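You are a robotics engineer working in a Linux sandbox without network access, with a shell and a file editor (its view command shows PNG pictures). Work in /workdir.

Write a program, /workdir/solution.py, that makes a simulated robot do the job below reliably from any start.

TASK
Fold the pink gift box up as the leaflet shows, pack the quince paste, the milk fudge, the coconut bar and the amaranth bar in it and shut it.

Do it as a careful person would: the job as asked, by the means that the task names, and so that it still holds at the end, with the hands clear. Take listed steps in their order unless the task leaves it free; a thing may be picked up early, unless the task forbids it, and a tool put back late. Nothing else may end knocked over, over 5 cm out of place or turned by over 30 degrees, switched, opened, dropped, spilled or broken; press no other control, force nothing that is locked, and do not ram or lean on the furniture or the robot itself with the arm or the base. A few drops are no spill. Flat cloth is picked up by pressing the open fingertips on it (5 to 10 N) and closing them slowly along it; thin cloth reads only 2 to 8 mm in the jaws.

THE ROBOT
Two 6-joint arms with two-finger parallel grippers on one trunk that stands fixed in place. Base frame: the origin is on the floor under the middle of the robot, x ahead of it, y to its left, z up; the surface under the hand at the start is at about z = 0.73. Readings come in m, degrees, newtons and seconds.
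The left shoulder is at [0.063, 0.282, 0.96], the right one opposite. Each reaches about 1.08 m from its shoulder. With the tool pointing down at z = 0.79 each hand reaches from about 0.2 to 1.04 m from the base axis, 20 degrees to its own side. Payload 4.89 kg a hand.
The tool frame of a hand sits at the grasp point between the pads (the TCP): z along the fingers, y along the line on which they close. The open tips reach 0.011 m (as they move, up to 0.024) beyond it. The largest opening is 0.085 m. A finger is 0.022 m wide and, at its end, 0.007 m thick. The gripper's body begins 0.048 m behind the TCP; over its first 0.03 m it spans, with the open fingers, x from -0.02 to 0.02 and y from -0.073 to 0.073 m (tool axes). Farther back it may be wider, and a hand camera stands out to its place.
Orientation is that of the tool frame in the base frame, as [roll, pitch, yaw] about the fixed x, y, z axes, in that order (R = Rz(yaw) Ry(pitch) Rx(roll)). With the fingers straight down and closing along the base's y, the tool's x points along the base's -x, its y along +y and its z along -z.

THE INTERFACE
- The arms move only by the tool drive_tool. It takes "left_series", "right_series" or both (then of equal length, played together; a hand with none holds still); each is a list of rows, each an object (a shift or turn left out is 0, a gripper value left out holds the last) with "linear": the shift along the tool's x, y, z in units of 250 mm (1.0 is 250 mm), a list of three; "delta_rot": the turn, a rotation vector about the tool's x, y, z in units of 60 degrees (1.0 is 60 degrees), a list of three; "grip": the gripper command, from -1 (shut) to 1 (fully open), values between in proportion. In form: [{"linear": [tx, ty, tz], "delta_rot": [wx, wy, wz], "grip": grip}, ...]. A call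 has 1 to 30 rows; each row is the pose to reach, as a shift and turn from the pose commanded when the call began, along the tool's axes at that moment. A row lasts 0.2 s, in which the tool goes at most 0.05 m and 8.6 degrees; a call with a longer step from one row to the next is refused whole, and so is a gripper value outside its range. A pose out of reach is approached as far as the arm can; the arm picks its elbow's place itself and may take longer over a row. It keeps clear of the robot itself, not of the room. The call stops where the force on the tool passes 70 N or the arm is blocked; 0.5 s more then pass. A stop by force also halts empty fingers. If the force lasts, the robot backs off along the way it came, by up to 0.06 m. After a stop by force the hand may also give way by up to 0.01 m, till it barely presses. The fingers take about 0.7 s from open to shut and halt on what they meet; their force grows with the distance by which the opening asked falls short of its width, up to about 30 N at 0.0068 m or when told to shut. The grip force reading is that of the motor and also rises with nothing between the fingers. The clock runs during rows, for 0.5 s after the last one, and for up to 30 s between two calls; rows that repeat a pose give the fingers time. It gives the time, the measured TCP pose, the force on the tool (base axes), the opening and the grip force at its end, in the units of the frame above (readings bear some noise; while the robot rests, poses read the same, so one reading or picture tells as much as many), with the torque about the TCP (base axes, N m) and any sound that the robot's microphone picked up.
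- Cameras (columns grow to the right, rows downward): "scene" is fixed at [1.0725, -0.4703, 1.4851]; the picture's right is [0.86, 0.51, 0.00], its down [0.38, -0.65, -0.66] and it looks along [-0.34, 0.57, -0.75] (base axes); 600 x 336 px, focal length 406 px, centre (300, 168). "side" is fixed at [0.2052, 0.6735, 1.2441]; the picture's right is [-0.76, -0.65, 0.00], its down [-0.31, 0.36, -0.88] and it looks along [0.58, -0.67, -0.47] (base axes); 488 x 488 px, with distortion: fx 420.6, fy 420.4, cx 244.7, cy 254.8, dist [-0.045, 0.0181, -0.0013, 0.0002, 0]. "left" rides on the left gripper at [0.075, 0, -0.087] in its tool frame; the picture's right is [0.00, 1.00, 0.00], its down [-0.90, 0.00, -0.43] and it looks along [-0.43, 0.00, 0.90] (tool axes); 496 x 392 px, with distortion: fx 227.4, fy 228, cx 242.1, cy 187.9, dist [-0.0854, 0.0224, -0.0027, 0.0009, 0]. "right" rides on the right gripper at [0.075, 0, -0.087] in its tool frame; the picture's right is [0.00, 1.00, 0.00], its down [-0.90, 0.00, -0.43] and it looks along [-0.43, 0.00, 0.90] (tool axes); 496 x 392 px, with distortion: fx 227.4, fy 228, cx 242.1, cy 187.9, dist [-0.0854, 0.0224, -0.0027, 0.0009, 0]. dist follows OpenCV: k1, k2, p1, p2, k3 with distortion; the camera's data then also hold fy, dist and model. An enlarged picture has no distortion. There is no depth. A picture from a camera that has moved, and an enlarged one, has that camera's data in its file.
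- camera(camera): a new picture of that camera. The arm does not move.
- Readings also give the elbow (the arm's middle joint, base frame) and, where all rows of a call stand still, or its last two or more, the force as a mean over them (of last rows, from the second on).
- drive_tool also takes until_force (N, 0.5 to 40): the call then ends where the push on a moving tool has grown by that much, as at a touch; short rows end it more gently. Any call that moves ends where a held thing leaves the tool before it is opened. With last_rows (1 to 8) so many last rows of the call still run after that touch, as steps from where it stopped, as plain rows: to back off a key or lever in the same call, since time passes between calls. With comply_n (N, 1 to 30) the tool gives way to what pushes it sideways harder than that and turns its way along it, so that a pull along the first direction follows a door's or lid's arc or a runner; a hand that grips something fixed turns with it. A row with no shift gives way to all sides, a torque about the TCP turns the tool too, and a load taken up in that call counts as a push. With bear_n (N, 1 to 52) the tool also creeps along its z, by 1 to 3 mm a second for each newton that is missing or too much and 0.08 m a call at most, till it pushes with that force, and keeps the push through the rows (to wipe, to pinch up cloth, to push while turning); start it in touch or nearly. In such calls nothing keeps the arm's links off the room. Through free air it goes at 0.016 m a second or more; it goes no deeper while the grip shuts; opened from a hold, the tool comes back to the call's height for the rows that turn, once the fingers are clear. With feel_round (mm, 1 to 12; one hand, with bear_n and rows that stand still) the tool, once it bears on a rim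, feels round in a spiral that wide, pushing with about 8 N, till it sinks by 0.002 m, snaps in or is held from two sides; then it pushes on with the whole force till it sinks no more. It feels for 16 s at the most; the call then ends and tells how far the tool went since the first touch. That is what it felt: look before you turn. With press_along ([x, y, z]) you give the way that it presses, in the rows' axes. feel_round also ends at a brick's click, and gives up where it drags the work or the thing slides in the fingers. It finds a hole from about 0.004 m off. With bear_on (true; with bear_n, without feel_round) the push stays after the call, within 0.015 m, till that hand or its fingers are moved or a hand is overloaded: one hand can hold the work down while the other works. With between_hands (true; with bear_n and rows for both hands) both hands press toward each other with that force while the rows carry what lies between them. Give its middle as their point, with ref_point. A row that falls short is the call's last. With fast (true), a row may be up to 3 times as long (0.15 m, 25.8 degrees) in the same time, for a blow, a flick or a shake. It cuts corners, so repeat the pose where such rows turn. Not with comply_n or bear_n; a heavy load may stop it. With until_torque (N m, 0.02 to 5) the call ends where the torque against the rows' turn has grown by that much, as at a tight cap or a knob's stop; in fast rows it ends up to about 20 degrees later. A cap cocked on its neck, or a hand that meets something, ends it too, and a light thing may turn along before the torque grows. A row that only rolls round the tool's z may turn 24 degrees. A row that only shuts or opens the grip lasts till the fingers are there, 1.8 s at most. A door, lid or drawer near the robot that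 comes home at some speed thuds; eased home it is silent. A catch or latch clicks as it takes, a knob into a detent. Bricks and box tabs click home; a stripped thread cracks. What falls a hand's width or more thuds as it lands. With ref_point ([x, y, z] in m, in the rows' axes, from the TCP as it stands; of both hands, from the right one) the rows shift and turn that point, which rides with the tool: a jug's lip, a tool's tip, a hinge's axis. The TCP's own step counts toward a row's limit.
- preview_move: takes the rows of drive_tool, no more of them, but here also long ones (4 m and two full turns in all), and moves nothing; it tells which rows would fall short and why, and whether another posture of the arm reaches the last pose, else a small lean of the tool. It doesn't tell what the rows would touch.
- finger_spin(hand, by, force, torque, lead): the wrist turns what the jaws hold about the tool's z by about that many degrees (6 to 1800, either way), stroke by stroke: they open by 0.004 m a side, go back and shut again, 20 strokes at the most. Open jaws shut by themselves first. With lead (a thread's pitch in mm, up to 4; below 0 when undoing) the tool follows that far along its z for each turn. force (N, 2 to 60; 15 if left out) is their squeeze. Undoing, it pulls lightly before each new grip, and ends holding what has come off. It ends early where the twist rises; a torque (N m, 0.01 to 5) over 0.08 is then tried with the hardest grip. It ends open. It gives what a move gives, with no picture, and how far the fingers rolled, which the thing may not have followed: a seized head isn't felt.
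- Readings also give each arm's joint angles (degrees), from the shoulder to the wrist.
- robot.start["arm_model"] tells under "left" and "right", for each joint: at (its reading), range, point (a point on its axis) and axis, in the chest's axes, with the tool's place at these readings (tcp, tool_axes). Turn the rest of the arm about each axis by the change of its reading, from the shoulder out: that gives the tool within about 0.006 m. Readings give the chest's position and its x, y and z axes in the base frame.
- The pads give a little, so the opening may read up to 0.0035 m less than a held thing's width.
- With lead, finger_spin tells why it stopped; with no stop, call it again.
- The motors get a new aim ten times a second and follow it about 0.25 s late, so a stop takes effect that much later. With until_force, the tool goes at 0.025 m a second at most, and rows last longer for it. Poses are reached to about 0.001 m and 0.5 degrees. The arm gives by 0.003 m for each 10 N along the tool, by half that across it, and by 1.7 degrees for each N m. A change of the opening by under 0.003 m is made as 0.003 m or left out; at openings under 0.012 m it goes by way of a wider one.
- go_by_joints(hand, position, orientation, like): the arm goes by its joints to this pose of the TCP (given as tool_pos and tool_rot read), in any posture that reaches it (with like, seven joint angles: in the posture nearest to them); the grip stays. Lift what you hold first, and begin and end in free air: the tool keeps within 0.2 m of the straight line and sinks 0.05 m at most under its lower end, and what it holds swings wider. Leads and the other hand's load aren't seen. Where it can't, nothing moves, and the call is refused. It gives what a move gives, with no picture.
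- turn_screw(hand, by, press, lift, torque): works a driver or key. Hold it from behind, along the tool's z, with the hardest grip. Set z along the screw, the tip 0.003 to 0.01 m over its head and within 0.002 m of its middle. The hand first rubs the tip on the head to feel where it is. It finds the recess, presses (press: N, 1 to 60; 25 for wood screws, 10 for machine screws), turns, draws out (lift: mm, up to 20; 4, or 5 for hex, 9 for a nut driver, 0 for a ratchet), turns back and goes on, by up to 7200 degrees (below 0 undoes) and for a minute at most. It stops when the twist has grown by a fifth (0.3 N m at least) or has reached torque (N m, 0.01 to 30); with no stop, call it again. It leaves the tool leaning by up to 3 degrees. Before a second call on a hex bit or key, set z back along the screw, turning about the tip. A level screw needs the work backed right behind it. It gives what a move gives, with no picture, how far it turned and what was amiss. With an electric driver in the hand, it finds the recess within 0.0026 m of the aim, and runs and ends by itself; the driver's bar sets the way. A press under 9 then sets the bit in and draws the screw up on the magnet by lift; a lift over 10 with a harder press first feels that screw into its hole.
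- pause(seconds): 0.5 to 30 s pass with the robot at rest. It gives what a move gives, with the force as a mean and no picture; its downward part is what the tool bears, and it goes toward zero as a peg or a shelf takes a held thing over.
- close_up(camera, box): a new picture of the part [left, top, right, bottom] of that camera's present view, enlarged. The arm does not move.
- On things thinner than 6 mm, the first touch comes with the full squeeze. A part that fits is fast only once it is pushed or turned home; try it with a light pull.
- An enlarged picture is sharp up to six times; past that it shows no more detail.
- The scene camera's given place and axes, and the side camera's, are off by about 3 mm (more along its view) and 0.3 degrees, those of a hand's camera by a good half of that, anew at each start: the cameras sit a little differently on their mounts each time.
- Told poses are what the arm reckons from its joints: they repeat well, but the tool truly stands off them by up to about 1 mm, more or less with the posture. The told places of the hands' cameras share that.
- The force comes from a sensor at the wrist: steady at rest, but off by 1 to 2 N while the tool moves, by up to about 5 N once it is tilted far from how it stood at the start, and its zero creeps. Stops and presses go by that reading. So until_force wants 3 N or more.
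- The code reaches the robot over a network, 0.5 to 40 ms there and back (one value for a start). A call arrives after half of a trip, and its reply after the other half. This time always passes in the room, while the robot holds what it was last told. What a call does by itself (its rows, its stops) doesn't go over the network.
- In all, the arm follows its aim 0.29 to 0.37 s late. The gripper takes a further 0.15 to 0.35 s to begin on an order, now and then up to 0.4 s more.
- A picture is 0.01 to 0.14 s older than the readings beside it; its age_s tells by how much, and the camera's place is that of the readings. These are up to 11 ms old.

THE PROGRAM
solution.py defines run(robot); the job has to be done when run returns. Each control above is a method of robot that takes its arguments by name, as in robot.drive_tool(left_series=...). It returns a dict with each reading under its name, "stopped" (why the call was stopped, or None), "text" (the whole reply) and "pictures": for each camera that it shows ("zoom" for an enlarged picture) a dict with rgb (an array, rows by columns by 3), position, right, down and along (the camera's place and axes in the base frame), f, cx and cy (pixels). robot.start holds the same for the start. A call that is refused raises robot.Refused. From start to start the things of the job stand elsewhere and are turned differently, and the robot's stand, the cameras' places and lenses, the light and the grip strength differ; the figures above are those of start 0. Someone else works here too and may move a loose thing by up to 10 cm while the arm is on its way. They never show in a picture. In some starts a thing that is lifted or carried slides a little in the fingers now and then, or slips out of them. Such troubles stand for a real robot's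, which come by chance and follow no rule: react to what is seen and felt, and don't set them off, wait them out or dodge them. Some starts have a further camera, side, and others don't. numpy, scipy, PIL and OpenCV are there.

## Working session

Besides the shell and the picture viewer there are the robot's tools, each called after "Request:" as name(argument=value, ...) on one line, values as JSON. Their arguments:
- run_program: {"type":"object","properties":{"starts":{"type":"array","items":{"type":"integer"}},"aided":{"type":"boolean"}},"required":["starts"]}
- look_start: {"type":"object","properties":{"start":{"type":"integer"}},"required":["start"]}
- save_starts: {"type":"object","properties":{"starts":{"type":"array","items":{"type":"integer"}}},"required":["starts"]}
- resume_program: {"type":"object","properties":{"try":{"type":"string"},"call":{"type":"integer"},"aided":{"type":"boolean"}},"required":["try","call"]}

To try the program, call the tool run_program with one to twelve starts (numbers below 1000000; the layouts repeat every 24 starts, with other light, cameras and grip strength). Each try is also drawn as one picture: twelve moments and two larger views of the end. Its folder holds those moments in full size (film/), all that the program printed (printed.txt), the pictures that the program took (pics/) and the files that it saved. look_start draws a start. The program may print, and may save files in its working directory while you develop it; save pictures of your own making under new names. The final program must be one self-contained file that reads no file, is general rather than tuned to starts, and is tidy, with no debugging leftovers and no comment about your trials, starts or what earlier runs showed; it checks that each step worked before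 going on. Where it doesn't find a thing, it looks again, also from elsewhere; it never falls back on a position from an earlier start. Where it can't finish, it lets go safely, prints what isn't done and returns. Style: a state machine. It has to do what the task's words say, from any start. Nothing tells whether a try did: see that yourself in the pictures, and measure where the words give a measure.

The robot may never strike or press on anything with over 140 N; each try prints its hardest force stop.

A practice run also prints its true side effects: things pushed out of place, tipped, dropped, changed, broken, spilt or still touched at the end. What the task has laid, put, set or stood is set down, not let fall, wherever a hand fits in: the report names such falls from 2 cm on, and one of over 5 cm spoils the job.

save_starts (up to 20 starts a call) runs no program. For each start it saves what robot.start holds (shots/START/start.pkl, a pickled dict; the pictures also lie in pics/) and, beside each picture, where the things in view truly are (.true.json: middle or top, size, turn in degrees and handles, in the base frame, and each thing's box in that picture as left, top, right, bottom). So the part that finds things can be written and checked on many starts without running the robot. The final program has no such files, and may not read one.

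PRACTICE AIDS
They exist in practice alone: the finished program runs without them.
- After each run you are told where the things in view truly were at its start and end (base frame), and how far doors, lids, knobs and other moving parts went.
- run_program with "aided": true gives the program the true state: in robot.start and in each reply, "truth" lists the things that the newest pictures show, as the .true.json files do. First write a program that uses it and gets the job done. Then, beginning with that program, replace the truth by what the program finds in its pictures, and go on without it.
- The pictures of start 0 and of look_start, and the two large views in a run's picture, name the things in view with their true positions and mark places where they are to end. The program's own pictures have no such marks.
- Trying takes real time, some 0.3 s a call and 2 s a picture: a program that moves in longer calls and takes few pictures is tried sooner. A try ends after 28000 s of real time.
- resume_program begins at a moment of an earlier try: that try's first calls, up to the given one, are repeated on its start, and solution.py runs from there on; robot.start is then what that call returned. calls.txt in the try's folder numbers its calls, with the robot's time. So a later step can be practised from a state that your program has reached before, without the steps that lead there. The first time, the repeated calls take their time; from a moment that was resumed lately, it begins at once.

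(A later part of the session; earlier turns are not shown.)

```bash
cd /workdir; cat src/e_folds.py
```

```text
# -------- Folding -----------------------------------------------------------------------------------------------------

# Each motion takes the box's frame as its working hand sees it. A crease keeps only about three fifths of its bend,
# so free panels are bent far over and held there while the card sets.
SETTING_TIME = 5
TIPPING_LEAN, UNDER_LEAN, BASE_LEAN = (46, -110, -110), (52, 5, -90), (25, 180, -90)
PINCH_LEAN, PINCH_X = (28, 180, 180), -32
FLAP_LEAN, FLAP_X = (14, 180, 180), -22
UPRIGHT, WALL_Y = (0, 0, -90), -6
BACKING_LEAN = (44, 127, 112)
WAY_BEHIND = (((-200, 50, 150), (30, 165, 170)), ((-135, 92, 70), (44, 135, 120)), ((-15, 80, 40), BACKING_LEAN))
# Back wall's angle, lid's angle, place along the lid, X, the hand's lean and its gap from the card.
LID_LIFT = ((10, 7, 121, 61, (52, 5, -90), 10), (18, 14, 121, 61, (52, 8, -90), 10),
            (27, 21, 121, 60, (52, 15, -90), 9), (36, 28, 120, 59, (52, 25, -90), 7),
            (45, 35, 118, 58, (52, 38, -90), 4), (55, 42, 115, 58, (52, 50, -90), 0),
            (60, 35, 70, 58, (52, 55, -90), 0), (68, 26, 25, 58, (52, 55, -90), 0), (78, 22, 3, 58, (52, 55, -90), 0))
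# A panel's angle and the hand's lean at it.
BACK_EAR_LEANS = ((-20, 52, 45, -105), (0, 52, 30, -118), (20, 52, 15, -118), (40, 51, -3, -118), (60, 45, -20, -112),
                  (80, 38, -25, -105), (120, 38, -30, -105), (160, 34, -40, -95))
WING_LEANS = ((-30, 50, 40, -90), (0, 50, 30, -90), (60, 50, -10, -90), (110, 50, -40, -90), (150, 50, -60, -90))


def lean_at(angle, leans):
    angles, *columns = zip(*leans)
    return [np.interp(angle, angles, column) for column in columns]


def press_base(arms, box, x=-40, y=2, lean=BASE_LEAN):
    """The holding hand presses the base on the table, and goes on pressing."""
    arms.fly({box.holder: [box.corner((x, y, 22), lean), box.corner((x, y, 6), lean)]})
    arms.bear(box.holder, 25, stay=True)


def release_base(arms, box):
    arms.lift_off(box.holder)
    arms.fly({box.holder: [box.tips((-90, 0, 110), BASE_LEAN)]})


def behind_lid(box, wall, lid, along, x, lean, gap=0):
    """The waypoint that touches the lid (along > 0) or the back wall from outside, `along` mm from their hinge."""
    angle = wall + lid if along > 0 else wall
    push = np.array([0, -sin(angle), cos(angle)])
    crease = np.array([x, HALF_DEPTH + WALL * cos(wall), CARD / 2 + WALL * sin(wall)])
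    point = crease + along * np.array([0, cos(angle), sin(angle)])
    return box.corner(point - push * (CARD / 2 + gap), lean, push + (-0.05, 0, 0))


def under_lid(box, point):
    return box.corner(point, UNDER_LEAN, (-0.3, 0, 1))


def approach_blank(arms, box):
    """The holding hand goes over the front wall, the working hand beside the lid."""
    arms.fly({box.holder: [box.corner((-20, -65, z), TIPPING_LEAN) for z in (90, 10)],
              box.worker: [under_lid(box, (130, 228, 120)), under_lid(box, (100, 228, 22))]})


def lift_lid(arms, box):
    """Tips the blank over the table's edge so that a finger gets under the lid, and lifts it with the back wall."""
    arms.move({box.holder: [box.corner((-20, -64, -11), TIPPING_LEAN)]}, stride=5)
    arms.fly({box.worker: [under_lid(box, (62, 226, 19))]}, stride=20)
    arms.move({box.holder: [box.corner((-20, -65, 10), TIPPING_LEAN)]}, stride=8)
    press_base(arms, box, -20, -8, TIPPING_LEAN)
    arms.move({box.worker: [behind_lid(box, *station) for station in LID_LIFT]}, stride=30)


def go_behind_lid(arms, box, wall, lid, along):
    arms.fly({box.worker: [box.tips((180, 130, 90), (50, 40, -90)),
                           behind_lid(box, wall, lid, along, 55, (52, 52, -90), 10)]})


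def set_back_wall(arms, box):
    """Bends the back wall far over the base and lets it spring back upright."""
    def at(angle, gap=0):
        lean = lean_at(angle, ((100, 52, 55, -90), (105, 52, 55, -85), (145, 42, 55, -45)))
        return behind_lid(box, angle, 0, -8, np.interp(angle, (90, 150), (56, 50)), lean, gap)

    arms.move({box.worker: [at(angle) for angle in (90, 105, 120, 135, 147, 158)]}, stride=30)
    arms.wait(SETTING_TIME)
    arms.fly({box.worker: [at(135), at(115), at(95), at(80, 12), box.tips((140, 115, 95), (45, 40, -90))]}, stride=30)


def set_front_wall(arms, box):
    """Lifts the front wall from below the table's edge, bends it far over and lets it spring back upright."""
    def at(angle):
        push = np.array([0, sin(angle), cos(angle)])
        point = np.array([35, -HALF_DEPTH - 42 * cos(angle), CARD / 2 + 42 * sin(angle)]) - push * CARD / 2
        return box.corner(point, (np.interp(angle, (90, 150), (35, 12)), -70, -70), push if angle > 40 else (0, 1, 0.3))

    lean = (35, -70, -70)
    arms.fly({box.worker: [box.corner((100, -150, 100), lean), box.corner((35, -125, -25), lean, (0, 1, 0.3))]})
    arms.move({box.worker: [at(angle) for angle in (-35, -20, *range(0, 136, 15), 146, 156)]}, stride=20)
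    arms.wait(SETTING_TIME)
    arms.fly({box.worker: [at(135), at(115), at(95), at(75), box.tips((70, -90, 100), lean)]}, stride=25)


def pinching(box, x, y, z, lean):
    """The waypoint that shuts the jaws on upright card."""
    return *box.tips((x, y, z), lean, 2)[:2], 0


def pinch(arms, hand, waypoint, what):
    arms.move({hand: [waypoint] * 3})
    if arms.width(hand) < CARD / 2:
        raise Setback(f"the fingers missed the {what}")


def pinch_front_wall(arms, box):
    arms.fly({box.holder: [box.tips((PINCH_X + dx, y, z), PINCH_LEAN, 30)
                           for dx, y, z in ((-70, -60, 130), (-19, -56, 66), (0, -56, 30))]})
    pinch(arms, box.holder, pinching(box, PINCH_X, -HALF_DEPTH, 30, PINCH_LEAN), "front wall")


def release_front_wall(arms, box):
    arms.grip(box.holder, 24)
    arms.fly({box.holder: [box.tips(point, PINCH_LEAN, 24) for point in ((PINCH_X - 19, -55, 66), (-150, -60, 125))]})


def slide_box(arms, box):
    """Slides the box, held by its front wall, to this pose."""
    arms.move({box.holder: [pinching(box, PINCH_X, -HALF_DEPTH, 30, PINCH_LEAN)]}, stride=15, swing=4)


def on_ear(box, end, angle, lean, height=7):
    """The waypoint that pushes on the front (end = -1) or back (1) ear when it stands at this angle."""
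    push = np.array([-sin(angle), -end * cos(angle), 0])
    z = height - tip_corners(attitude(*lean), 0)[:, 2].min()
    point = np.array([HALF_WIDTH + 32 * cos(angle), end * (HALF_DEPTH - 32 * sin(angle)), z])
    return box.touching(point - push * CARD / 2, lean, push)


def set_front_ear(arms, box):
    def at(angle, height=7):
        return on_ear(box, -1, angle, (18, angle - 90, -90), height)

    arms.fly({box.worker: [at(-45, 75), at(-45)]})
    arms.move({box.worker: [at(angle) for angle in np.linspace(-45, 160, 12)]}, stride=30)
    arms.wait(SETTING_TIME)
    arms.fly({box.worker: [at(135), at(110), at(90), at(72), at(72, 80)]}, stride=30)


def set_back_ear(arms, box):
    def at(angle):
        return on_ear(box, 1, angle, lean_at(angle, BACK_EAR_LEANS))

    arms.fly({box.worker: [box.tips((190, 20, 100), (45, 20, -90)), box.tips((170, 95, 30), (52, 45, -105)), at(-40)]})
    arms.move({box.worker: [at(angle) for angle in np.linspace(-40, 160, 14)]}, stride=30)
    arms.wait(SETTING_TIME)
    arms.fly({box.worker: [*map(at, (140, 120, 100, 85, 70)), box.tips((150, 0, 80), (40, -20, -100))]}, stride=30)


def nudge_upright(arms, box, forward):
    """Pushes the lid `forward` degrees, which stands it and the sagged back wall up again."""
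    def at(wall, lid, gap=0):
        return behind_lid(box, wall, lid, 25, 55, (52, 50, -90), gap)

    go_behind_lid(arms, box, 75, -20, 25)
    arms.move({box.worker: [at(80, -16), at(92, -12), at(92, forward)]}, stride=8)
    arms.wait(3)
    arms.fly({box.worker: [at(80, -16, 6)]}, stride=8)
    arms.fly({box.worker: [box.tips((180, 130, 90), (50, 40, -90))]})


def inner_finger(box, point, lean, width):
    """The waypoint that puts at a point the tip of the finger nearer to the box's middle."""
    across = attitude(*lean)[:, 1]
    return box.tips(np.asarray(point) + across * np.sign(across[0]) * (width / 2 + 3.2), lean, width)


def wrap_side_wall(arms, box):
    """Lifts the side from below, lays it over the ears and turns the inner wall down beside them."""
    y = WALL_Y

    def lifting(angle):
        radius = np.interp(angle, (0, 60), (104, 92))
        point = (85.85 + radius * cos(angle) + 4 * sin(angle), np.interp(angle, (52, 90), (-41, y)),
                 CARD / 2 + radius * sin(angle) - 4 * cos(angle))
        lean = lean_at(angle, ((25, 35, -25, -90), (80, 35, -10, -90)))
        return inner_finger(box, point, lean, np.interp(angle, (25, 70), (0, 54)))

    def laying(angle, along=40):
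        point = (85.3 - along * sin(angle) + 3 * cos(angle), y, 52.8 + along * cos(angle) + 2 * sin(angle))
        return inner_finger(box, point, lean_at(angle, ((0, 35, -10, -90), (62, 20, 0, -90), (115, 3, 0, -90))), 54)

    arms.fly({box.worker: [inner_finger(box, point, (35, -25, -90), 0) for point in ((212, -41, 70), (207, -41, -13))]})
    arms.move({box.worker: [lifting(angle) for angle in (-5, 0, 12, 25, 34, 43, 52, 61, 70, 80, 90)]}, stride=20)
    arms.move({box.worker: [laying(angle) for angle in (10, 25, 40, 55, 70, 85)]}, stride=15)
    turning_down = [laying(100, 43), laying(112, 46), inner_finger(box, (38, y, 28), UPRIGHT, 54)]
    astride = [box.tips((87.5 - width / 2, y, z), UPRIGHT, width)
               for width, z in ((46, 26), (40, 22), (34, 16), (28, 10), (22, 8), (22, 8))]
    arms.move({box.worker: turning_down + astride}, stride=6)


def straddle_side_wall(arms, box):
    """Comes down with a finger on either side of a wall that is wrapped but not locked."""
    arms.fly({box.worker: [box.tips((80, WALL_Y, z), UPRIGHT, 36) for z in (110, 70)]})
    astride = [box.tips((80, WALL_Y, 20), UPRIGHT, 36), box.tips((78, WALL_Y, 8), UPRIGHT, 22)]
    arms.move({box.worker: astride}, stride=12)


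def squeeze_side_wall(arms, box):
    """Squeezes the inner wall against the outer one; returns the thickness of both."""
    arms.move({box.worker: [(*box.tips((82.5, WALL_Y, 8), UPRIGHT, 10)[:2], 0)] * 5})
    thickness = arms.width(box.worker)
    arms.move({box.worker: [box.tips((HALF_WIDTH, WALL_Y, 8), UPRIGHT, max(14, thickness + 6))] * 2})
    arms.fly({box.worker: [box.tips((HALF_WIDTH, WALL_Y, 62), UPRIGHT, max(14, thickness + 6))]}, stride=25)
    return thickness


def press_side_wall(arms, box, y):
    """Presses on the wall's top to drive its tabs into their slots."""
    arms.fly({box.worker: [box.tips((83, y, z), UPRIGHT) for z in (62, 58)]})
    arms.bear(box.worker, 15)
    arms.lift_off(box.worker)


def pinch_flap(arms, box):
    arms.fly({box.holder: [box.tips((FLAP_X + dx, y, z), FLAP_LEAN, 40)
                           for dx, y, z in ((-140, 10, 240), (-13, 55, 228), (0, 55, 172))]})
    pinch(arms, box.holder, pinching(box, FLAP_X, 54.5, 172, FLAP_LEAN), "flap")


def release_flap(arms, box):
    arms.grip(box.holder, 30)
    arms.fly({box.holder: [box.tips((FLAP_X - 13, 55, 228), FLAP_LEAN, 30),
                           box.tips((-180, 10, 230), (25, 180, -130), 30)]})


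def set_wing(arms, box):
    """Bends a wing far in from behind and lets it spring back square."""
    def at(angle):
        lean, push = lean_at(angle, WING_LEANS), np.array([-sin(angle), -cos(angle), 0])
        return box.touching(np.array([77.8 + 30 * cos(angle), 54 - 30 * sin(angle), 116]) - push * CARD / 2, lean, push)

    arms.fly({box.worker: [box.tips((190, 20, 150), (45, 20, -90)), box.tips((170, 95, 125), (50, 40, -90)), at(-30)]})
    arms.move({box.worker: [at(angle) for angle in np.linspace(-30, 146, 12)]}, stride=30)
    arms.wait(SETTING_TIME)
    arms.fly({box.worker: [*map(at, (125, 100, 80, 65)), box.tips((170, 0, 130), (45, -10, -90))]}, stride=30)


def back_box(arms, box):
    """The holding hand stands behind the back wall, so that the box cannot slide away."""
    arms.fly({box.holder: [box.tips(*station) for station in WAY_BEHIND]})
    arms.fly({box.holder: [box.corner((0, 53.6, 36), BACKING_LEAN, (0, -1, 0))]}, stride=15)


def leave_back(arms, box):
    arms.fly({box.holder: [box.tips(*station) for station in WAY_BEHIND[::-1]]})


def set_flap(arms, box):
    """The hand that pinches the flap bends it forward about its crease and lets go.

    It eases the lid back meanwhile, so that the hand turns no further than level and the arm stays off the table."""
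    position, axes, _ = pinching(box, FLAP_X, 54.5, 172, FLAP_LEAN)
    hinge, crease = box.to_base([(0, 54.5, RIM), (0, 54.5, RIM + LID)])

    def at(angle, width=None, off=0.0):
        bend, ease = (turn(heading(box.yaw), part) for part in (angle, np.interp(angle, (66, 100), (0, -10))))
        return hinge + ease @ (crease - hinge + bend @ (position + UP * off - crease)), ease @ bend @ axes, width

    arms.move({box.holder: [at(angle) for angle in np.linspace(0, 100, 9)]})
    arms.wait(SETTING_TIME)
    arms.move({box.holder: [at(angle) for angle in (90, 78, 66)]})
    arms.grip(box.holder, 30)
    arms.fly({box.holder: [at(66, 30, 0.05)]})


def tuck_flap(arms, box, lid, flap):
    """One finger draws the lid down by the flap and, with the other on the lid, steers it in behind the front wall."""
    def at(lid, flap, gap=0.0):
        down_flap, down_lid = np.array([0, -sin(lid + flap), cos(lid + flap)]), np.array([0, sin(lid), -cos(lid)])
        out = np.array([0, cos(lid + flap), sin(lid + flap)])
        on_flap = 29 * down_flap + out * CARD / 2
        from_lid = on_flap - np.array([0, cos(lid), sin(lid)]) * CARD / 2
        chord = down_lid * (from_lid @ down_lid + math.sqrt(38 ** 2 - np.cross(from_lid, down_lid)[0] ** 2)) - from_lid
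        tilt = max(math.degrees(math.atan2(chord[2], chord[1])), 15 - lid / 4, 4)
        across = np.array([0, cos(tilt), sin(tilt)])
        crease = np.array([0, HALF_DEPTH, RIM]) - LID * down_lid
        return box.tips(crease + on_flap + out * (gap + max(0, 6.5 * across @ out)) + 19 * across, (tilt, -90, 0), 38)

    arms.fly({box.worker: [at(lid, flap, 45), at(lid, flap, 8)]})
    drawing = ((3, 68), (15, 74), (30, 84), (45, 96))
    arms.move({box.worker: [at(max(lid, angle), bend) for angle, bend in drawing]}, stride=12)
    steering = ((55, 111), (61, 119), (65, 117), (69, 110))
    arms.move({box.worker: [at(max(lid, angle), bend) for angle, bend in steering]}, stride=5)


def press_lid(arms, box):
    """The back finger takes the lid over and presses it home."""
    def at(lid, tilt):
        out, across = np.array([0, cos(lid), sin(lid)]), np.array([0, cos(tilt), sin(tilt)])
        point = np.array([0, HALF_DEPTH - 73 * sin(lid), RIM + 73 * cos(lid)])
        return box.tips(point + out * (CARD / 2 + max(0, -6.5 * across @ out)) - 19 * across, (tilt, -90, 0), 38)

    closing = ((71, 20), (75, 8), (81, -4), (87, -10), (91.5, -12))
    arms.move({box.worker: [at(*station) for station in closing]}, stride=8)
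    arms.wait(SETTING_TIME)
    arms.fly({box.worker: [arms.raised(box.worker, 120)]})
```

```bash
cd /workdir; cat src/g_job.py
```

```text
# -------- The state machine -------------------------------------------------------------------------------------------

class State(Enum):
    SURVEY = auto()
    PARK = auto()
    DRAG = auto()
    BACK_WALL = auto()
    FRONT_WALL = auto()
    EARS = auto()
    SIDE_WALLS = auto()
    SLIDE = auto()
    PACK = auto()
    WINGS = auto()
    FLAP = auto()
    LID = auto()
    RECOVER = auto()
    GIVE_UP = auto()
    END = auto()


# How often a state may be entered: 4 times, unless it is listed here.
MOST_VISITS = {State.SURVEY: 45, State.PARK: 14, State.DRAG: 16, State.EARS: 6, State.SIDE_WALLS: 6, State.PACK: 12,
               State.WINGS: 6, State.RECOVER: 14}
# The leaflet's steps in their order, each with the least angles of the hinges that show it done.
STEPS = {State.BACK_WALL: {"back wall": 70},
         State.FRONT_WALL: {"front wall": 75},
         State.EARS: {f"{hand} {end} ear": 78 for hand in HANDS for end in ("front", "back")},
         State.SIDE_WALLS: {f"{hand} inner wall": 90 for hand in HANDS},
         State.PACK: {},
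         State.WINGS: {f"{hand} wing": 70 for hand in HANDS},
         State.FLAP: {"flap": 40},
         State.LID: {"lid": 85}}
# The ways a side wall may stand (outer wall, top, inner wall): flat, sprung back, wrapped loosely, locked.
LOOSE, LOCKED = (89, 88, 89), (90, 90, 90)
WALL_SHAPES = ((0, 0, 0), (30, 50, 0), (52, 50, 55), LOOSE, LOCKED)
# Where the hands look down on the table from; when something is not found, they take the next place.
VANTAGES = ((0.68, 0.2, 1.2), (0.62, 0.32, 1.17), (0.74, 0.16, 1.14))
LOOK_FROM = ((190, 10, 180), (33, 0, -90))
STAND_BY = ((290, 0, 170), UPRIGHT, OPENING)


class Job:
    """One method for each state: it does its step, measures the result and names the next state."""

    def __init__(self, robot):
        self.arms = Arms(robot)
        self.eyes = Eyes(self.arms)
        self.grid = Grid(*AREA, 0.002)
        self.box = BoxFrame((0.75, 0, TABLE_HEIGHT), 0)
        self.table = self.site = None
        self.angles = {}
        self.sweets, self.packed = {}, {}
        self.holds = {}
        self.load = None
        self.visits = Counter()
        self.misses = 0

    def work(self, state=State.SURVEY):
        while state is not State.END:
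            self.visits[state] += 1
            if self.visits[state] > MOST_VISITS.get(state, 4):
                state = State.GIVE_UP
            try:
                state = getattr(self, state.name.lower())()
            except (Setback, ValueError, self.arms.robot.Refused) as setback:
                print(f"{state.name}: {setback}")
                state = State.END if state is State.GIVE_UP else State.RECOVER

    # What is done, and what comes next

    def undone(self, step, hand=""):
        """The hinges, or the sweets, that a step still lacks."""
        if step is State.PACK:
            return [name for name in TINTS if name not in self.packed]
        return [hinge for hinge, least in STEPS[step].items()
                if hinge.startswith(hand) and self.angles.get(hinge, 0) < least]

    def side_to_do(self, step, first):
        return next(box for box in (self.frame(first), self.frame(-first)) if self.undone(step, box.worker))

    def next_step(self):
        if not self.holds and self.misplaced():
            return State.PARK
        if self.off_site() > 1:
            return State.SLIDE if not self.undone(State.FRONT_WALL) else State.DRAG
        return next((step for step in STEPS if self.undone(step)), State.END)

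    def packing_pose(self):
        return BoxFrame(self.site.to_base((0, INLAND_Y - OVERHANG_Y, 0)), self.site.yaw)

    def goal(self):
        """Where the box belongs: over the table's edge until its walls are up, then wholly on the table."""
        return self.site.facing(1) if self.undone(State.SIDE_WALLS) else self.packing_pose()

    def off_site(self):
        """How far the box is from there, in units of what is tolerable."""
        x, y, _ = self.goal().from_base(self.box.origin)
        slack = 1 if not self.angles else 2 if self.undone(State.SIDE_WALLS) else 5
        return max(abs(x) / 8, abs(y) / 3, abs(wrapped(self.box.yaw - self.site.yaw)) / 1.2) / slack

    def frame(self, way=1):
        """The box as the hand nearer to its site sees it, or (way = -1) as the other one does."""
        return self.box.facing(way * self.site.side)

    # Looking

    def views_from_above(self):
        x, y, z = VANTAGES[self.misses % len(VANTAGES)]
        self.arms.fly({hand: [(np.array([x, way * y, z]), attitude(0, 0, 180), OPENING)]
                       for hand, way in zip(HANDS, (1, -1))})
        views = []
        for hand, way in zip(HANDS, (1, -1)):
            half = ((0.47, 0.55), (0.47, -0.1), (1.12, 0.6), (1.12, -0.1))
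            views += self.eyes.look(np.array([(ahead, way * side, TABLE_HEIGHT) for ahead, side in half]), hand)
        return views

    def find_box(self, views):
        """Searches the whole table for the box; tells whether its model fits what was found."""
        yaws = self.site.yaw + np.arange(-60, 61, 4) if self.angles else range(-180, 180, 4)
        box = search_box(views, self.box, self.angles, yaws)
        if self.angles:
            box = search_box(views, box, self.angles, box.yaw + np.arange(-20, 21, 4))
        box, agreement = fit_box(views, box, self.angles)
        if agreement > 0.3:
            self.box = box
        return agreement > 0.3

    def inspect_blank(self, views):
        """Looks at the blank closely from two sides with each hand, which also shows how the cameras sit."""
        x, y, _ = self.box.to_base(BLANK_MIDDLE)
        for ahead, camera in ((0.03, 180), (0.0, 90)):
            self.arms.fly({hand: [(np.array([min(x + ahead, 0.76), y + way * 0.12, TABLE_HEIGHT + 0.19]),
                                   attitude(0, 0, way * camera), OPENING)] for hand, way in zip(HANDS, (1, -1))})
            views = views + self.eyes.look(box_points(self.box, {}), *HANDS)
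        self.box = fit_box(views, self.box, {}, mounts=self.eyes.mounts)[0]

    def inspect_box(self):
        """Measures the pose of the standing box from both sides."""
        self.arms.fly({box.worker: [box.tips(*LOOK_FROM)] for box in (self.frame(), self.frame(-1))})
        views = self.eyes.look(box_points(self.box, self.angles), *HANDS)
        box, agreement = fit_box(views, self.box, self.angles)
        if agreement < 0.35:
            raise Setback("the box is not where it was")
        self.box = box

    def verify(self, views):
        if not in_place(views, self.box, self.angles):
            raise Setback("the box has been moved")

    def examine(self, box, settings):
        """The working hand looks at the box and notes which of these settings its hinges have."""
        self.arms.fly({box.worker: [box.tips(*LOOK_FROM)]})
        views = self.eyes.look(box_points(self.box, *({**self.angles, **setting} for setting in settings)), box.worker)
        self.angles.update(likeliest(views, self.box, self.angles, settings))
        self.verify(views)
        return views[0]

    def find_sweets(self, views):
        """Searches the table, and then the box, for the sweets not yet packed; tells whether all are found."""
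        names = self.undone(State.PACK)
        allowed = self.table.open_ground()
        if self.angles:
            allowed &= ~grown(self.grid.paint([footprint(self.box, -86, 86, -54, 54)]), 6)
        self.sweets = named(search_sweets(views, self.grid, range(0, 180, 15), len(names), allowed), names)
        missing = [name for name in names if name not in self.sweets]
        if missing and not self.undone(State.SIDE_WALLS):
            self.find_in_box(missing[0])
        return len(self.sweets) + len(self.packed) == len(TINTS)

    def find_in_box(self, name):
        """Looks into the box for a sweet besides those that are known to be there."""
        box = self.frame()
        self.stand_by()
        grid = Grid(box.origin - 0.12, box.origin + 0.12, 0.0015)
        free = grid.paint([footprint(box, -64, 64, -37, 37)]) & ~grid.paint(map(Sweet.outline, self.packed.values()))
        self.arms.fly({box.worker: [box.tips(point, UPRIGHT, OPENING) for point in ((120, -20, 170), (0, 15, 240))]})
        views = self.eyes.look(footprint(box, -90, 90, -60, 60), box.worker)
        for sweet in search_sweets(views, grid, range(0, 180, 6), 1, free, box.origin):
            self.packed[name] = sweet

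    # Holding the box

    def hold(self, box, take, release):
        """This frame's holding hand takes the box over from its working hand."""
        if box.holder not in self.holds:
            self.holds[box.holder] = release, box
            take(self.arms, box)
        self.let_go(box.worker)

    def let_go(self, hand):
        if hand in self.holds:
            release, box = self.holds.pop(hand)
            release(self.arms, box)

    def stand_by(self, *hands):
        frames = [box for box in (self.site, self.site.mirror()) if box.worker in (hands or HANDS)]
        self.arms.fly({box.worker: [box.tips(*STAND_BY)] for box in frames})

    def free_hands(self):
        """Puts back what is being carried, lets the box go and lifts both hands clear."""
        if self.load:
            put_back(self.arms, *self.load)
        self.load = None
        for hand in sorted(HANDS, key=lambda hand: hand in self.holds):
            self.arms.settle(hand)
            self.let_go(hand)
            self.arms.withdraw(hand)

    # Making room for the work

    def box_side(self, thing):
        """1 for a thing to the right of the box's site, -1 for one to its left."""
        return 1 if self.site.facing(1).from_base(thing.origin)[0] > 0 else -1

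    def nearest_hand(self, sweet):
        return self.site.facing(self.box_side(sweet)).worker

    def busy_ground(self):
        outlines = [footprint(self.site, *zone) for zone in HAND_ZONES]
        if not self.angles:
            outlines += swept_outlines(drag_plan(self.box, self.site))
        return self.grid.gauge(self.grid.paint(outlines))

    def neighbours(self, name):
        outlines = [sweet.outline() for other, sweet in self.sweets.items() if other != name]
        return self.grid.gauge(self.grid.paint(outlines))

    def other_things(self):
        return self.grid.gauge(self.table.behind_edge & ~self.table.bare)

    def box_ground(self, box):
        """The ground under the standing box and its spread wings."""
        return self.grid.gauge(self.grid.paint([footprint(box, -90, 90, -56, 56), footprint(box, -122, 122, 48, 60)]))

    def standing_ground(self):
        return self.box_ground(self.box) if self.angles else self.grid.gauge(self.grid.paint([]))

    def reaches(self, grip):
        return self.arms.stretch(grip.hand, grip.at(100)) < ARM_REACH

    def packing_grip(self, name, tilt):
        """The best grip by a sweet's ends that leads on to the box; None if it cannot be taken so where it lies."""
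        sweet, neighbours, things = self.sweets[name], self.neighbours(name), self.other_things()
        box = self.box_ground(self.packing_pose() if self.undone(State.SIDE_WALLS) else self.box)
        grips = [grip for grip in grips_on(sweet, [self.nearest_hand(sweet)], [tilt], [SWEET_LENGTH])
                 if self.reaches(grip) and neighbours(grip.fingers()) > 3 and box(grip.sweep()) > 8
                 and abs(self.site.from_base(sweet.origin)[0]) > 160]
        return max(grips, key=lambda grip: min(things(grip.sweep()), 15) - abs(grip.yaw + 90) / 20, default=None)

    def misplaced(self):
        """The sweets that lie in the work's way or cannot be taken well."""
        busy, folding = self.busy_ground(), self.undone(State.SIDE_WALLS)
        return [name for name, sweet in self.sweets.items()
                if (folding and busy(sweet.outline()) < 8)
                or not all(self.packing_grip(name, tilt) for tilt in PACKING_TILTS)]

    def parking_grip(self, name):
        """The grip that has most room round a sweet."""
        sweet = self.sweets[name]
        neighbours, box, things = self.neighbours(name), self.standing_ground(), self.other_things()
        grips = list(filter(self.reaches, grips_on(sweet, HANDS, (6, 18, 30))))
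        if not grips:
            raise Setback(f"the {name} is out of reach")
        return max(grips, key=lambda grip: 4 * min(neighbours(grip.fingers()), 8) + 8 * min(box(grip.body()), 6)
                   + min(things(grip.body()), 10) / 2 - grip.tilt / 6 + 20 * (grip.hand == self.nearest_hand(sweet)))

    def parking_place(self, name, grip):
        """The grip's pose at the roomiest place that is out of the work's way and easy to reach."""
        neighbours, box, things = self.neighbours(name), self.standing_ground(), self.other_things()
        busy, brink, side = self.busy_ground(), self.grid.gauge(~self.table.bare), self.box_side(grip)
        spots = self.grid.points(TABLE_HEIGHT)[::3, ::3][self.table.bare[::3, ::3]]
        spots = spots[self.site.facing(side).from_base(spots)[:, 0] > 0]
        choices = []
        for yaw in (yaw for yaw in (-175, -90, -5) if abs(yaw - grip.yaw) < 135):
            goal = grip.moved((0, 0, 0), yaw)
            sweet = Sweet((0, 0, 0), yaw + 90 * (grip.span < SWEET_LENGTH))
            again = max(grips_on(sweet, [grip.hand], [6], [SWEET_LENGTH]), key=lambda again: side * again.yaw)
            outline, fingers, body = (spots[:, None] + points[::2] for points in (
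                sweet.outline(), np.vstack([goal.fingers(), again.fingers()]), np.vstack([goal.body(), again.body()])))
            poses = [goal.at(100)] + [again.leaning(tilt).at(100) for tilt in PACKING_TILTS]
            stretch = np.max([self.arms.stretch(grip.hand, (spots + position, axes)) for position, axes, _ in poses], 0)
            room = np.min([busy(outline) - 14, brink(outline) - 6, neighbours(fingers) - 8, neighbours(outline) - 26,
                           (ARM_REACH - 0.015 - stretch) * 1000], 0)
            passage = np.min([box((spots - grip.origin)[:, None] * share
                                  + grip.moved(grip.origin, grip.yaw + (yaw - grip.yaw) * share).body()[::2])
                              for share in np.linspace(0.125, 1, 8)], 0)
            score = (np.minimum(room, 12) * 4 + np.minimum(passage, 6) * 6 + np.minimum(things(body), 20) / 2
                     - np.linalg.norm(spots - grip.origin, axis=1) * 40 - abs(again.yaw + 90) / 30)
            choices.append((score.max(), room[score.argmax()], yaw, tuple(spots[score.argmax()])))
        _, room, yaw, spot = max(choices)
        if room < 0:
            raise Setback(f"there is no room to set the {name} aside")
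        return grip.moved(spot, yaw)

    def sight_sweet(self, name, grip, heights):
        """Looks at a sweet from one height after another, as glare may hide it, and aims the grip anew."""
        sweet = self.sweets[name]
        for height in heights:
            self.arms.fly({grip.hand: [grip.open_at(height)]})
            found = confirm_sweet(*self.eyes.look(footprint(sweet, -55, 55, -45, 45), grip.hand), sweet)
            if found:
                self.sweets[name] = found
                return grip.moved(found.origin, grip.yaw + found.yaw - sweet.yaw)
        raise Setback(f"the {name} is not where it was")

    def pick_up(self, name, grip):
        """Closes in on a sweet, looking on the way, and takes it. Returns the grip as made."""
        self.arms.fly({grip.hand: [grip.open_at(130)]})
        for heights in ((100, 140), (40, 70, 100)):
            grip = self.sight_sweet(name, grip, heights)
        self.arms.fly({grip.hand: [grip.open_at(30)]})
        if not close_on_sweet(self.arms, grip, name):
            self.arms.move({grip.hand: [grip.open_at(0)] * 2})
            raise Setback(f"the fingers missed the {name}")
        return grip

    def free_slot(self, hand):
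        """The side and row for the next sweet, and the height of what it will lie on."""
        own = 1 if hand == "right" else -1
        packed = self.grid.gauge(self.grid.paint(map(Sweet.outline, self.packed.values())))
        for side, row in ((own, BACK_ROW), (own, FRONT_ROW), (-own, BACK_ROW), (-own, FRONT_ROW)):
            if packed(footprint(self.box.facing(side), SLOT_X - 33, SLOT_X + 33, row - 14, row + 14)) > 0:
                return side, row, CARD
        return own, BACK_ROW, CARD + SWEET_HEIGHT

    # The states

    def survey(self):
        """Finds the box and the sweets from above."""
        views = self.views_from_above()
        found = self.find_box(views)
        if found:
            if not self.angles and (self.site is None or self.off_site() < 2):
                self.inspect_blank(views)
            if self.site is None:
                self.table = Table(views, self.grid, self.box)
            found = self.find_sweets(views)
        if not found:
            self.misses += 1
            return State.SURVEY if self.misses < 9 else State.GIVE_UP
        self.table.bare |= grown(self.grid.paint(map(Sweet.outline, self.sweets.values())), 9) & self.table.behind_edge
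        self.site = self.site or choose_site(self.table)
        if self.angles:
            self.stand_by()
            self.inspect_box()
        return self.next_step()

    def park(self):
        """Sets aside a sweet that lies in the way."""
        name = max(self.misplaced(), key=lambda name: min(self.neighbours(name)(self.parking_grip(name).fingers()), 8))
        grip = self.parking_grip(name)
        goal = self.parking_place(name, grip)
        self.stand_by()
        grip = self.pick_up(name, grip)
        way = [grip.at(28), goal.at(28)]
        self.load = grip, way
        carry(self.arms, grip.hand, way[:1])
        carry(self.arms, grip.hand, way[1:])
        set_down(self.arms, goal)
        self.load = None
        return State.SURVEY

    def drag(self):
        """Drags the blank to the table's edge."""
        first, last = drag_plan(self.box, self.site)[:2]
        holds = drag_holds(self.arms, self.table, first, last, flat=not self.angles)
        hover(self.arms, holds, 70)
        hover(self.arms, holds, 25)
        self.verify(self.eyes.look(box_points(self.box, self.angles), *HANDS))
        drag_blank(self.arms, holds, first, last)
        return State.SURVEY

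    def back_wall(self):
        """Raises the back wall, with the lid on it."""
        box = self.frame()
        if self.angles.get("back wall", 0) < 30:
            self.let_go(box.holder)
            self.stand_by()
            approach_blank(self.arms, box)
            self.verify(self.eyes.look(box_points(self.box, self.angles), *HANDS))
            self.holds[box.holder] = release_base, box
            lift_lid(self.arms, box)
        else:
            self.hold(box, press_base, release_base)
            go_behind_lid(self.arms, box, self.angles["back wall"], self.angles["lid"], -8)
        set_back_wall(self.arms, box)
        self.examine(box, [{"back wall": wall, "lid": lid} for wall in range(0, 96, 4) for lid in (0, -16)])
        if self.angles["back wall"] < 30:
            self.angles.clear()
            raise Setback("the finger missed the lid")
        self.arms.lift_off(box.holder)
        del self.holds[box.holder]
        return self.next_step()

    def front_wall(self):
        """Raises the front wall."""
        box = self.frame()
        self.hold(box, press_base, release_base)
        set_front_wall(self.arms, box)
        self.examine(box, [{"front wall": angle} for angle in range(90, -1, -5)])
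        return self.next_step()

    def ears(self):
        """Turns in the two ears on one side."""
        box = self.side_to_do(State.EARS, -1)
        self.hold(box, pinch_front_wall, release_front_wall)
        self.arms.fly({box.worker: [box.tips(*LOOK_FROM)]})
        ears = self.undone(State.EARS, box.worker)
        for ear in ears:
            (set_front_ear if "front" in ear else set_back_ear)(self.arms, box)
        view = self.examine(box, [{"back wall": wall} for wall in range(72, 93, 4)])
        self.angles.update({ear: edge_angle(view, self.box, self.angles, ear) for ear in ears})
        return self.next_step()

    def side_walls(self):
        """Wraps one side wall over its ears until its tabs click into the base."""
        box = self.side_to_do(State.SIDE_WALLS, 1)
        hinges = [f"{box.worker} {part}" for part in ("outer wall", "wall top", "inner wall")]
        self.hold(box, pinch_front_wall, release_front_wall)
        if (self.angles["lid"] < -8 or self.angles["back wall"] < 82) and self.visits[State.SIDE_WALLS] <= 2:
            nudge_upright(self.arms, box, 18)
            self.examine(box, [{"back wall": wall, "lid": lid} for wall in range(72, 93, 3) for lid in (-16, -8, 0)])
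            return State.SIDE_WALLS
        self.arms.fly({box.worker: [box.tips(*LOOK_FROM)]})
        clicks = self.arms.clicks
        (wrap_side_wall if self.angles.get(hinges[0], 0) < 45 else straddle_side_wall)(self.arms, box)
        if squeeze_side_wall(self.arms, box) < 9:
            for y in (WALL_Y, 22, -28):
                if self.arms.clicks < clicks + 2:
                    press_side_wall(self.arms, box, y)
        shapes = [shape for shape in WALL_SHAPES if shape != (LOOSE if self.arms.clicks > clicks else LOCKED)]
        self.examine(box, [dict(zip(hinges, shape)) for shape in shapes])
        return self.next_step()

    def slide(self):
        """Brings the standing box to where it belongs."""
        box = self.frame(-1 if self.site.worker in self.holds else 1)
        self.hold(box, pinch_front_wall, release_front_wall)
        self.box = self.goal()
        box = self.box.facing(box.side)
        self.holds[box.holder] = release_front_wall, box
        slide_box(self.arms, box)
        self.let_go(box.holder)
        self.inspect_box()
        return self.next_step()

    def pack(self):
        """Sets the next sweet into the box, while the other hand watches that the box stays put."""
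        name = self.undone(State.PACK)[0]
        hand = self.nearest_hand(self.sweets[name])
        side, row, floor = self.free_slot(hand)
        box, own = self.box.facing(side), self.box.facing(1 if hand == "right" else -1)
        self.arms.fly({hand: [own.tips(*STAND_BY)], own.holder: [own.mirror().tips(*LOOK_FROM)]})
        grip = self.pick_up(name, self.packing_grip(name, PACKING_TILTS[row < 0]))
        over, down = way_to_box(grip, box, row), way_into_box(grip, box, row, floor)
        self.load = grip, over + down
        carry(self.arms, hand, over[:3])
        self.verify(self.eyes.glance(box_points(self.box, self.angles), own.holder))
        carry(self.arms, hand, over[3:])
        self.verify(self.eyes.glance(box_points(self.box, self.angles), own.holder))
        carry(self.arms, hand, down, stride=17)
        self.load = None
        release_in_box(self.arms, grip, box, row)
        slot = Sweet(box.to_base((SLOT_X, row, 0)), box.yaw)
        found = confirm_sweet(*self.eyes.look(footprint(box, -85, 85, -55, 55), hand), slot)
        self.stand_by(hand)
        if not found:
            return State.SURVEY
        self.packed[name] = Sweet(found.origin, found.yaw)
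        del self.sweets[name]
        if not self.sweets:
            self.inspect_box()
        return self.next_step()

    def wings(self):
        """Turns in one of the lid's wings."""
        box = self.side_to_do(State.WINGS, -1)
        wing = f"{box.worker} wing"
        self.let_go(box.worker)
        self.hold(box, pinch_flap, release_flap)
        set_wing(self.arms, box)
        self.angles[wing] = edge_angle(self.examine(box, [{wing: 0}, {wing: 84}]), self.box, self.angles, wing)
        return self.next_step()

    def flap(self):
        """Bends the tuck flap."""
        box = self.frame()
        self.let_go(box.worker)
        self.hold(box, pinch_flap, release_flap)
        self.holds[box.worker] = leave_back, box.mirror()
        back_box(self.arms, box.mirror())
        set_flap(self.arms, box)
        del self.holds[box.holder]
        self.examine(box.mirror(), [{"flap": flap, "lid": lid} for flap in range(0, 81, 4) for lid in (0, 6)])
        return self.next_step()

    def lid(self):
        """Closes the lid, with the flap tucked in."""
        box = self.frame(-1)
        self.hold(box, back_box, leave_back)
        tuck_flap(self.arms, box, self.angles["lid"], self.angles["flap"])
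        self.let_go(box.holder)
        press_lid(self.arms, box)
        self.examine(box, [{"lid": 90, "flap": 90}] + [{"lid": lid, "flap": 52} for lid in range(0, 75, 4)]
                     + [{"lid": lid, "flap": 96} for lid in range(70, 85, 4)])
        return self.next_step()

    def recover(self):
        self.free_hands()
        return State.SURVEY

    def give_up(self):
        print("Not done:", ", ".join(part for step in STEPS for part in self.undone(step)))
        self.free_hands()
        return State.END


def run(robot):
    Job(robot).work()
```

```bash
cd /workdir; cat src/a_core.py src/b_card.py
```

```text
"""Folds the pink gift box, packs the four sweets in it and shuts it.

Sweets that lie in the way are set aside, and the flat blank is dragged to the table's near edge, where a finger can get
under the card. One hand holds the box while the other folds it in the leaflet's order: back wall, front wall, ears,
side walls. Then the sweets go in, and wings, flap and lid are closed. After each step the hands' cameras compare the
box with a model of the card, and the state machine in `Job` goes on with the first step that does not show as done.

Lengths are in m in the base frame and in mm in a `BoxFrame`; angles are in degrees.
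A lean is the three arguments of `attitude`.
"""
import math
import re
from collections import Counter
from enum import Enum, auto
from itertools import permutations

import cv2
import numpy as np
from scipy.spatial.transform import Rotation

HANDS = ("left", "right")
OPENING = 85.0
UP = np.array([0.0, 0.0, 1.0])
DOWN = -UP
TABLE_HEIGHT = 0.73
ARM_REACH = 0.905


class Setback(Exception):
    """A step could not be carried out."""


# -------- Geometry and the arms ---------------------------------------------------------------------------------------

def sin(degrees):
    return math.sin(math.radians(degrees))


def cos(degrees):
    return math.cos(math.radians(degrees))


def unit(vector):
    vector = np.asarray(vector, float)
    return vector / np.linalg.norm(vector)


def turn(axis, degrees):
    return Rotation.from_rotvec(unit(axis) * math.radians(degrees)).as_matrix()


def heading(degrees):
    return np.array([cos(degrees), sin(degrees), 0.0])


def wrapped(degrees, period=360.0):
    return (degrees + period / 2) % period - period / 2


def attitude(tilt, toward, camera):
    """Tool axes: fingers down, camera at azimuth `camera`, then leant by `tilt` toward azimuth `toward`."""
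    x = heading(camera)
    return turn(heading(toward + 90), tilt) @ np.column_stack([x, np.cross(DOWN, x), DOWN])


def tip_reach(width):
    """How far (mm) the fingertips stand out beyond the TCP at an opening."""
    return math.sqrt(58.0 ** 2 - (width / 2 - 5) ** 2) - 33.7


def tip_corners(axes, width):
    """The outer corners of the fingertips, from the middle between them."""
    half = width / 2 + 6.5
    return np.array([(x, y, 0.0) for x in (-11, 11) for y in (-half, half)]) @ axes.T


class Arms:
    """Drives the hands through waypoints (position in m, axes, opening in mm or None) of the base frame."""

    def __init__(self, robot):
        self.robot = robot
        self.reading = robot.start
        self.clicks = 0
        self.aim = {hand: self.pose(hand) for hand in HANDS}
        self.shoulders = {hand: np.add(self.reading["chest position"], self.reading["arm_model"][hand]["point"][0])
                          for hand in HANDS}

    def pose(self, hand):
        angles = self.reading[hand + "_tool_rot"]
        return np.array(self.reading[hand + "_tool_pos"], float), Rotation.from_euler("xyz", angles, True).as_matrix()

    def width(self, hand):
        return self.reading[hand + "_gripper_width"] * 1000

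    def squeeze(self, hand):
        return self.reading[hand + "_grip_force"]

    def settle(self, *hands):
        """In free air the measured pose is the commanded one."""
        for hand in hands:
            self.aim[hand] = self.pose(hand)

    def _steps(self, hand, way, stride, swing):
        position, axes = self.aim[hand]
        steps = []
        for goal, goal_axes, width in way:
            rotation = Rotation.from_matrix(axes.T @ goal_axes).as_rotvec()
            need = max(np.linalg.norm(goal - position) * 1000 / stride, math.degrees(np.linalg.norm(rotation)) / swing)
            count = max(1, math.ceil(need - 1e-9))
            for share in np.arange(1, count + 1) / count:
                steps.append((position + (goal - position) * share,
                              axes @ Rotation.from_rotvec(rotation * share).as_matrix(), width))
            position, axes = goal, goal_axes
        return steps

    def _rows(self, hand, steps):
        position, axes = self.aim[hand]
        rows = []
        for goal, goal_axes, width in steps:
            row = {"linear": (axes.T @ (goal - position) / 0.25).tolist(),
                   "delta_rot": (Rotation.from_matrix(axes.T @ goal_axes).as_rotvec(degrees=True) / 60).tolist()}
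            if width is not None:
                row["grip"] = float(np.clip(2 * width / OPENING - 1, -1, 1))
            rows.append(row)
        return rows

    def move(self, ways, stride=45.0, swing=8.0, watch=None, **options):
        """Plays one way for each hand named, in rows of at most `stride` mm and `swing` degrees.

        The robot also stops where it feels something leave the fingers; `watch` is called then."""
        steps = {hand: self._steps(hand, way, stride, swing) for hand, way in ways.items()}
        length = max(map(len, steps.values()))
        for series in steps.values():
            series += [series[-1]] * (length - len(series))
        for first in range(0, length, 30):
            part = {hand: series[first:first + 30] for hand, series in steps.items()}
            rows = {hand + "_series": self._rows(hand, series) for hand, series in part.items()}
            self.reading = self.robot.drive_tool(**rows, **options)
            self.clicks += self.reading["text"].count("click")
            stopped = self.reading["stopped"]
            if stopped:
                self.settle(*ways)
                if "left the tool" not in stopped:
                    raise Setback(stopped)
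                if watch:
                    watch()
                row = first + int(re.search(r"row (\d+)", self.reading["text"])[1]) - 1
                rest = {hand: series[row:] for hand, series in steps.items()}
                return self.move(rest, stride, swing, watch, **options)
            for hand, series in part.items():
                self.aim[hand] = series[-1][:2]

    def fly(self, ways, **options):
        """A move that ends in free air."""
        self.move(ways, **options)
        self.settle(*ways)
        for hand, way in ways.items():
            if np.linalg.norm(self.aim[hand][0] - way[-1][0]) > 0.01:
                raise Setback(f"the {hand} hand fell short")

    def stretch(self, hand, waypoint):
        """How far (m) a waypoint takes the wrist from the shoulder."""
        return np.linalg.norm(waypoint[0] - 0.24 * waypoint[1][..., 2] - self.shoulders[hand], axis=-1)

    def bear(self, hand, newtons, stay=False):
        """Presses the hand straight down on what is just under it."""
        position, axes = self.aim[hand]
        options = {"bear_on": True} if stay else {}
        self.move({hand: [(position, axes, None)] * 8}, bear_n=newtons, press_along=(axes.T @ DOWN).tolist(), **options)
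        self.settle(hand)

    def lift_off(self, *hands):
        """Takes the hands off what they press on."""
        self.settle(*hands)
        self.move({hand: [self.raised(hand, 22)] for hand in hands}, stride=8)
        self.settle(*hands)

    def withdraw(self, hand):
        """Draws a hand back along its fingers, then up until it is clear of everything."""
        self.settle(hand)
        position, axes = self.aim[hand]
        if position[2] < TABLE_HEIGHT + 0.26:
            back = position - 0.06 * axes[:, 2]
            clear = np.r_[back[:2], max(back[2], TABLE_HEIGHT + 0.26)]
            self.move({hand: [(back, axes, None), (clear, axes, None)]}, stride=25)
            self.settle(hand)

    def grip(self, hand, width):
        self.move({hand: [(*self.aim[hand], width)]})

    def wait(self, seconds):
        self.reading = self.robot.pause(seconds=seconds)

    def raised(self, hand, mm, width=None):
        position, axes = self.aim[hand]
        return position + UP * mm / 1000, axes, width


class BoxFrame:
    """The box's own frame, in mm: X to its right, Y toward its lid, Z up from the table.

    With side = -1 everything is mirrored, so that one description serves both hands."""

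    def __init__(self, origin, yaw, side=1):
        self.origin, self.yaw, self.side = np.asarray(origin, float), yaw, side
        self.axes = turn(UP, yaw) @ np.diag([side, 1.0, 1.0])
        self.worker, self.holder = HANDS[::-1] if side > 0 else HANDS

    def facing(self, side):
        return BoxFrame(self.origin, self.yaw, side)

    def mirror(self):
        return self.facing(-self.side)

    def to_base(self, point):
        return self.origin + np.asarray(point, float) @ self.axes.T / 1000

    def from_base(self, point):
        return (np.asarray(point, float) - self.origin) @ self.axes * 1000

    def tips(self, point, lean, width=0.0):
        """The waypoint that puts the middle between the fingertips at a point."""
        axes = self.axes @ attitude(*lean) @ np.diag([1.0, self.side, 1.0])
        return self.to_base(point) - axes[:, 2] * tip_reach(width) / 1000, axes, width

    def corner(self, point, lean, push=DOWN, width=0.0):
        """The waypoint that puts at a point the corner or edge of the fingertips that leads along `push`."""
        corners = tip_corners(attitude(*lean), width)
        lead = corners @ unit(push)
        return self.tips(np.asarray(point, float) - corners[lead > lead.max() - 0.3].mean(0), lean, width)

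    def touching(self, point, lean, push, width=0.0):
        """The waypoint at which the fingertips, centred over a point of a face, just touch it along `push`."""
        push = unit(push)
        lead = (tip_corners(attitude(*lean), width) @ push).max()
        return self.tips(np.asarray(point, float) - push * lead, lean, width)


# -------- The card ----------------------------------------------------------------------------------------------------

CARD = 1.6
HALF_WIDTH, HALF_DEPTH, WALL, LID, FLAP = 83.4, 53.4, 52.4, 104.5, 46.4
RIM = CARD / 2 + WALL


def rectangle(x0, x1, y0, y1):
    return [(x0, y0), (x1, y0), (x1, y1), (x0, y1)]


def arc(x, y, radius, first, last):
    return [(x + radius * cos(angle), y + radius * sin(angle)) for angle in np.linspace(first, last, 7)]


def mirrored(outline, x=1, y=1):
    return [(x * point[0], y * point[1]) for point in outline]


def blank_panels():
    """For each panel: the panel it hangs on, a point of its hinge, the way it points from there, and its outline.

    All hinges read 0 degrees when flat and 90 when shut."""
    panels = {
        "base": (None, (0, 0), (0, 1), rectangle(-85.85, 85.85, -53.4, 53.4)),
        "front wall": ("base", (0, -53.4), (0, -1),
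                       [(-83.4, -53.4), (-83.4, -105.7), *arc(0, -105.7, 11, 180, 0), (83.4, -105.7), (83.4, -53.4)]),
        "back wall": ("base", (0, 53.4), (0, 1), rectangle(-83.4, 83.4, 53.4, 105.8)),
        "lid": ("back wall", (0, 105.8), (0, 1), rectangle(-77.8, 77.8, 105.8, 210.3)),
        "flap": ("lid", (0, 210.3), (0, 1),
                 [(73.6, 210.3), *arc(49.6, 232.7, 24, 0, 90), *arc(-49.6, 232.7, 24, 90, 180), (-73.6, 210.3)])}
    ear = [(83.4, 55.5), (129, 56), (132.7, 59.7), (132.7, 88), (108, 102), (83.4, 104)]
    inner = [(142.65, 51.3), (192.8, 48.2), (192.8, 37.5), (194.6, 37.5), (194.6, 18.5), (192.8, 18.5)]
    wing = [(77.8, 107.8), (85, 108.8), (92, 112.7), (99.5, 119), (107, 128.5), (114, 140), (121.5, 152),
            (121.5, 189.5), (77.8, 205.5)]
    for side, hand in ((-1, "left"), (1, "right")):
        for name, parent, hinge, outline in (
                ("front ear", "front wall", 83.4, mirrored(ear, y=-1)), ("back ear", "back wall", 83.4, ear),
                ("outer wall", "base", 85.85, rectangle(85.85, 137.8, -54.3, 54.3)),
                ("wall top", hand + " outer wall", 137.8, rectangle(137.8, 142.65, -51.5, 51.5)),
                ("inner wall", hand + " wall top", 142.65, inner + mirrored(inner[::-1], y=-1)),
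                ("wing", "lid", 77.8, wing)):
            panels[f"{hand} {name}"] = (parent, (side * hinge, 0), (side, 0), mirrored(outline, x=side))
    return panels


def edge_points(outline, spacing=5.0):
    """Points along an outline, and the way out of it at each."""
    corners = np.array([(x, y, 0.0) for x, y in outline])
    following = np.roll(corners, -1, 0)
    sense = np.sign(np.cross(corners, following)[:, 2].sum())
    points, outward = [], []
    for first, last in zip(corners, following):
        count = round(np.linalg.norm(last - first) / spacing)
        points += [first + (last - first) * (step + 0.5) / count for step in range(count)]
        outward += [sense * unit(np.cross(last - first, UP))] * count
    return np.array(points), np.array(outward)


PANELS = blank_panels()
OUTLINES = {name: np.array([(x, y, 0.0) for x, y in panel[3]]) for name, panel in PANELS.items()}
EDGES = {name: edge_points(panel[3]) for name, panel in PANELS.items()}


def folded(box, angles, parts):
    """Where points given on the flat panels are in the base frame, with the hinges at these angles."""
    places = {None: (np.eye(3), UP * CARD / 2)}
    for name, (parent, hinge, outward, _) in PANELS.items():
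        rotation, shift = places[parent]
        fold, pivot = turn((outward[1], -outward[0], 0), angles.get(name, 0.0)), np.array([*hinge, 0.0])
        places[name] = rotation @ fold, shift + rotation @ (pivot - fold @ pivot)
    return {name: box.facing(1).to_base(points @ places[name][0].T + places[name][1]) for name, points in parts.items()}
```

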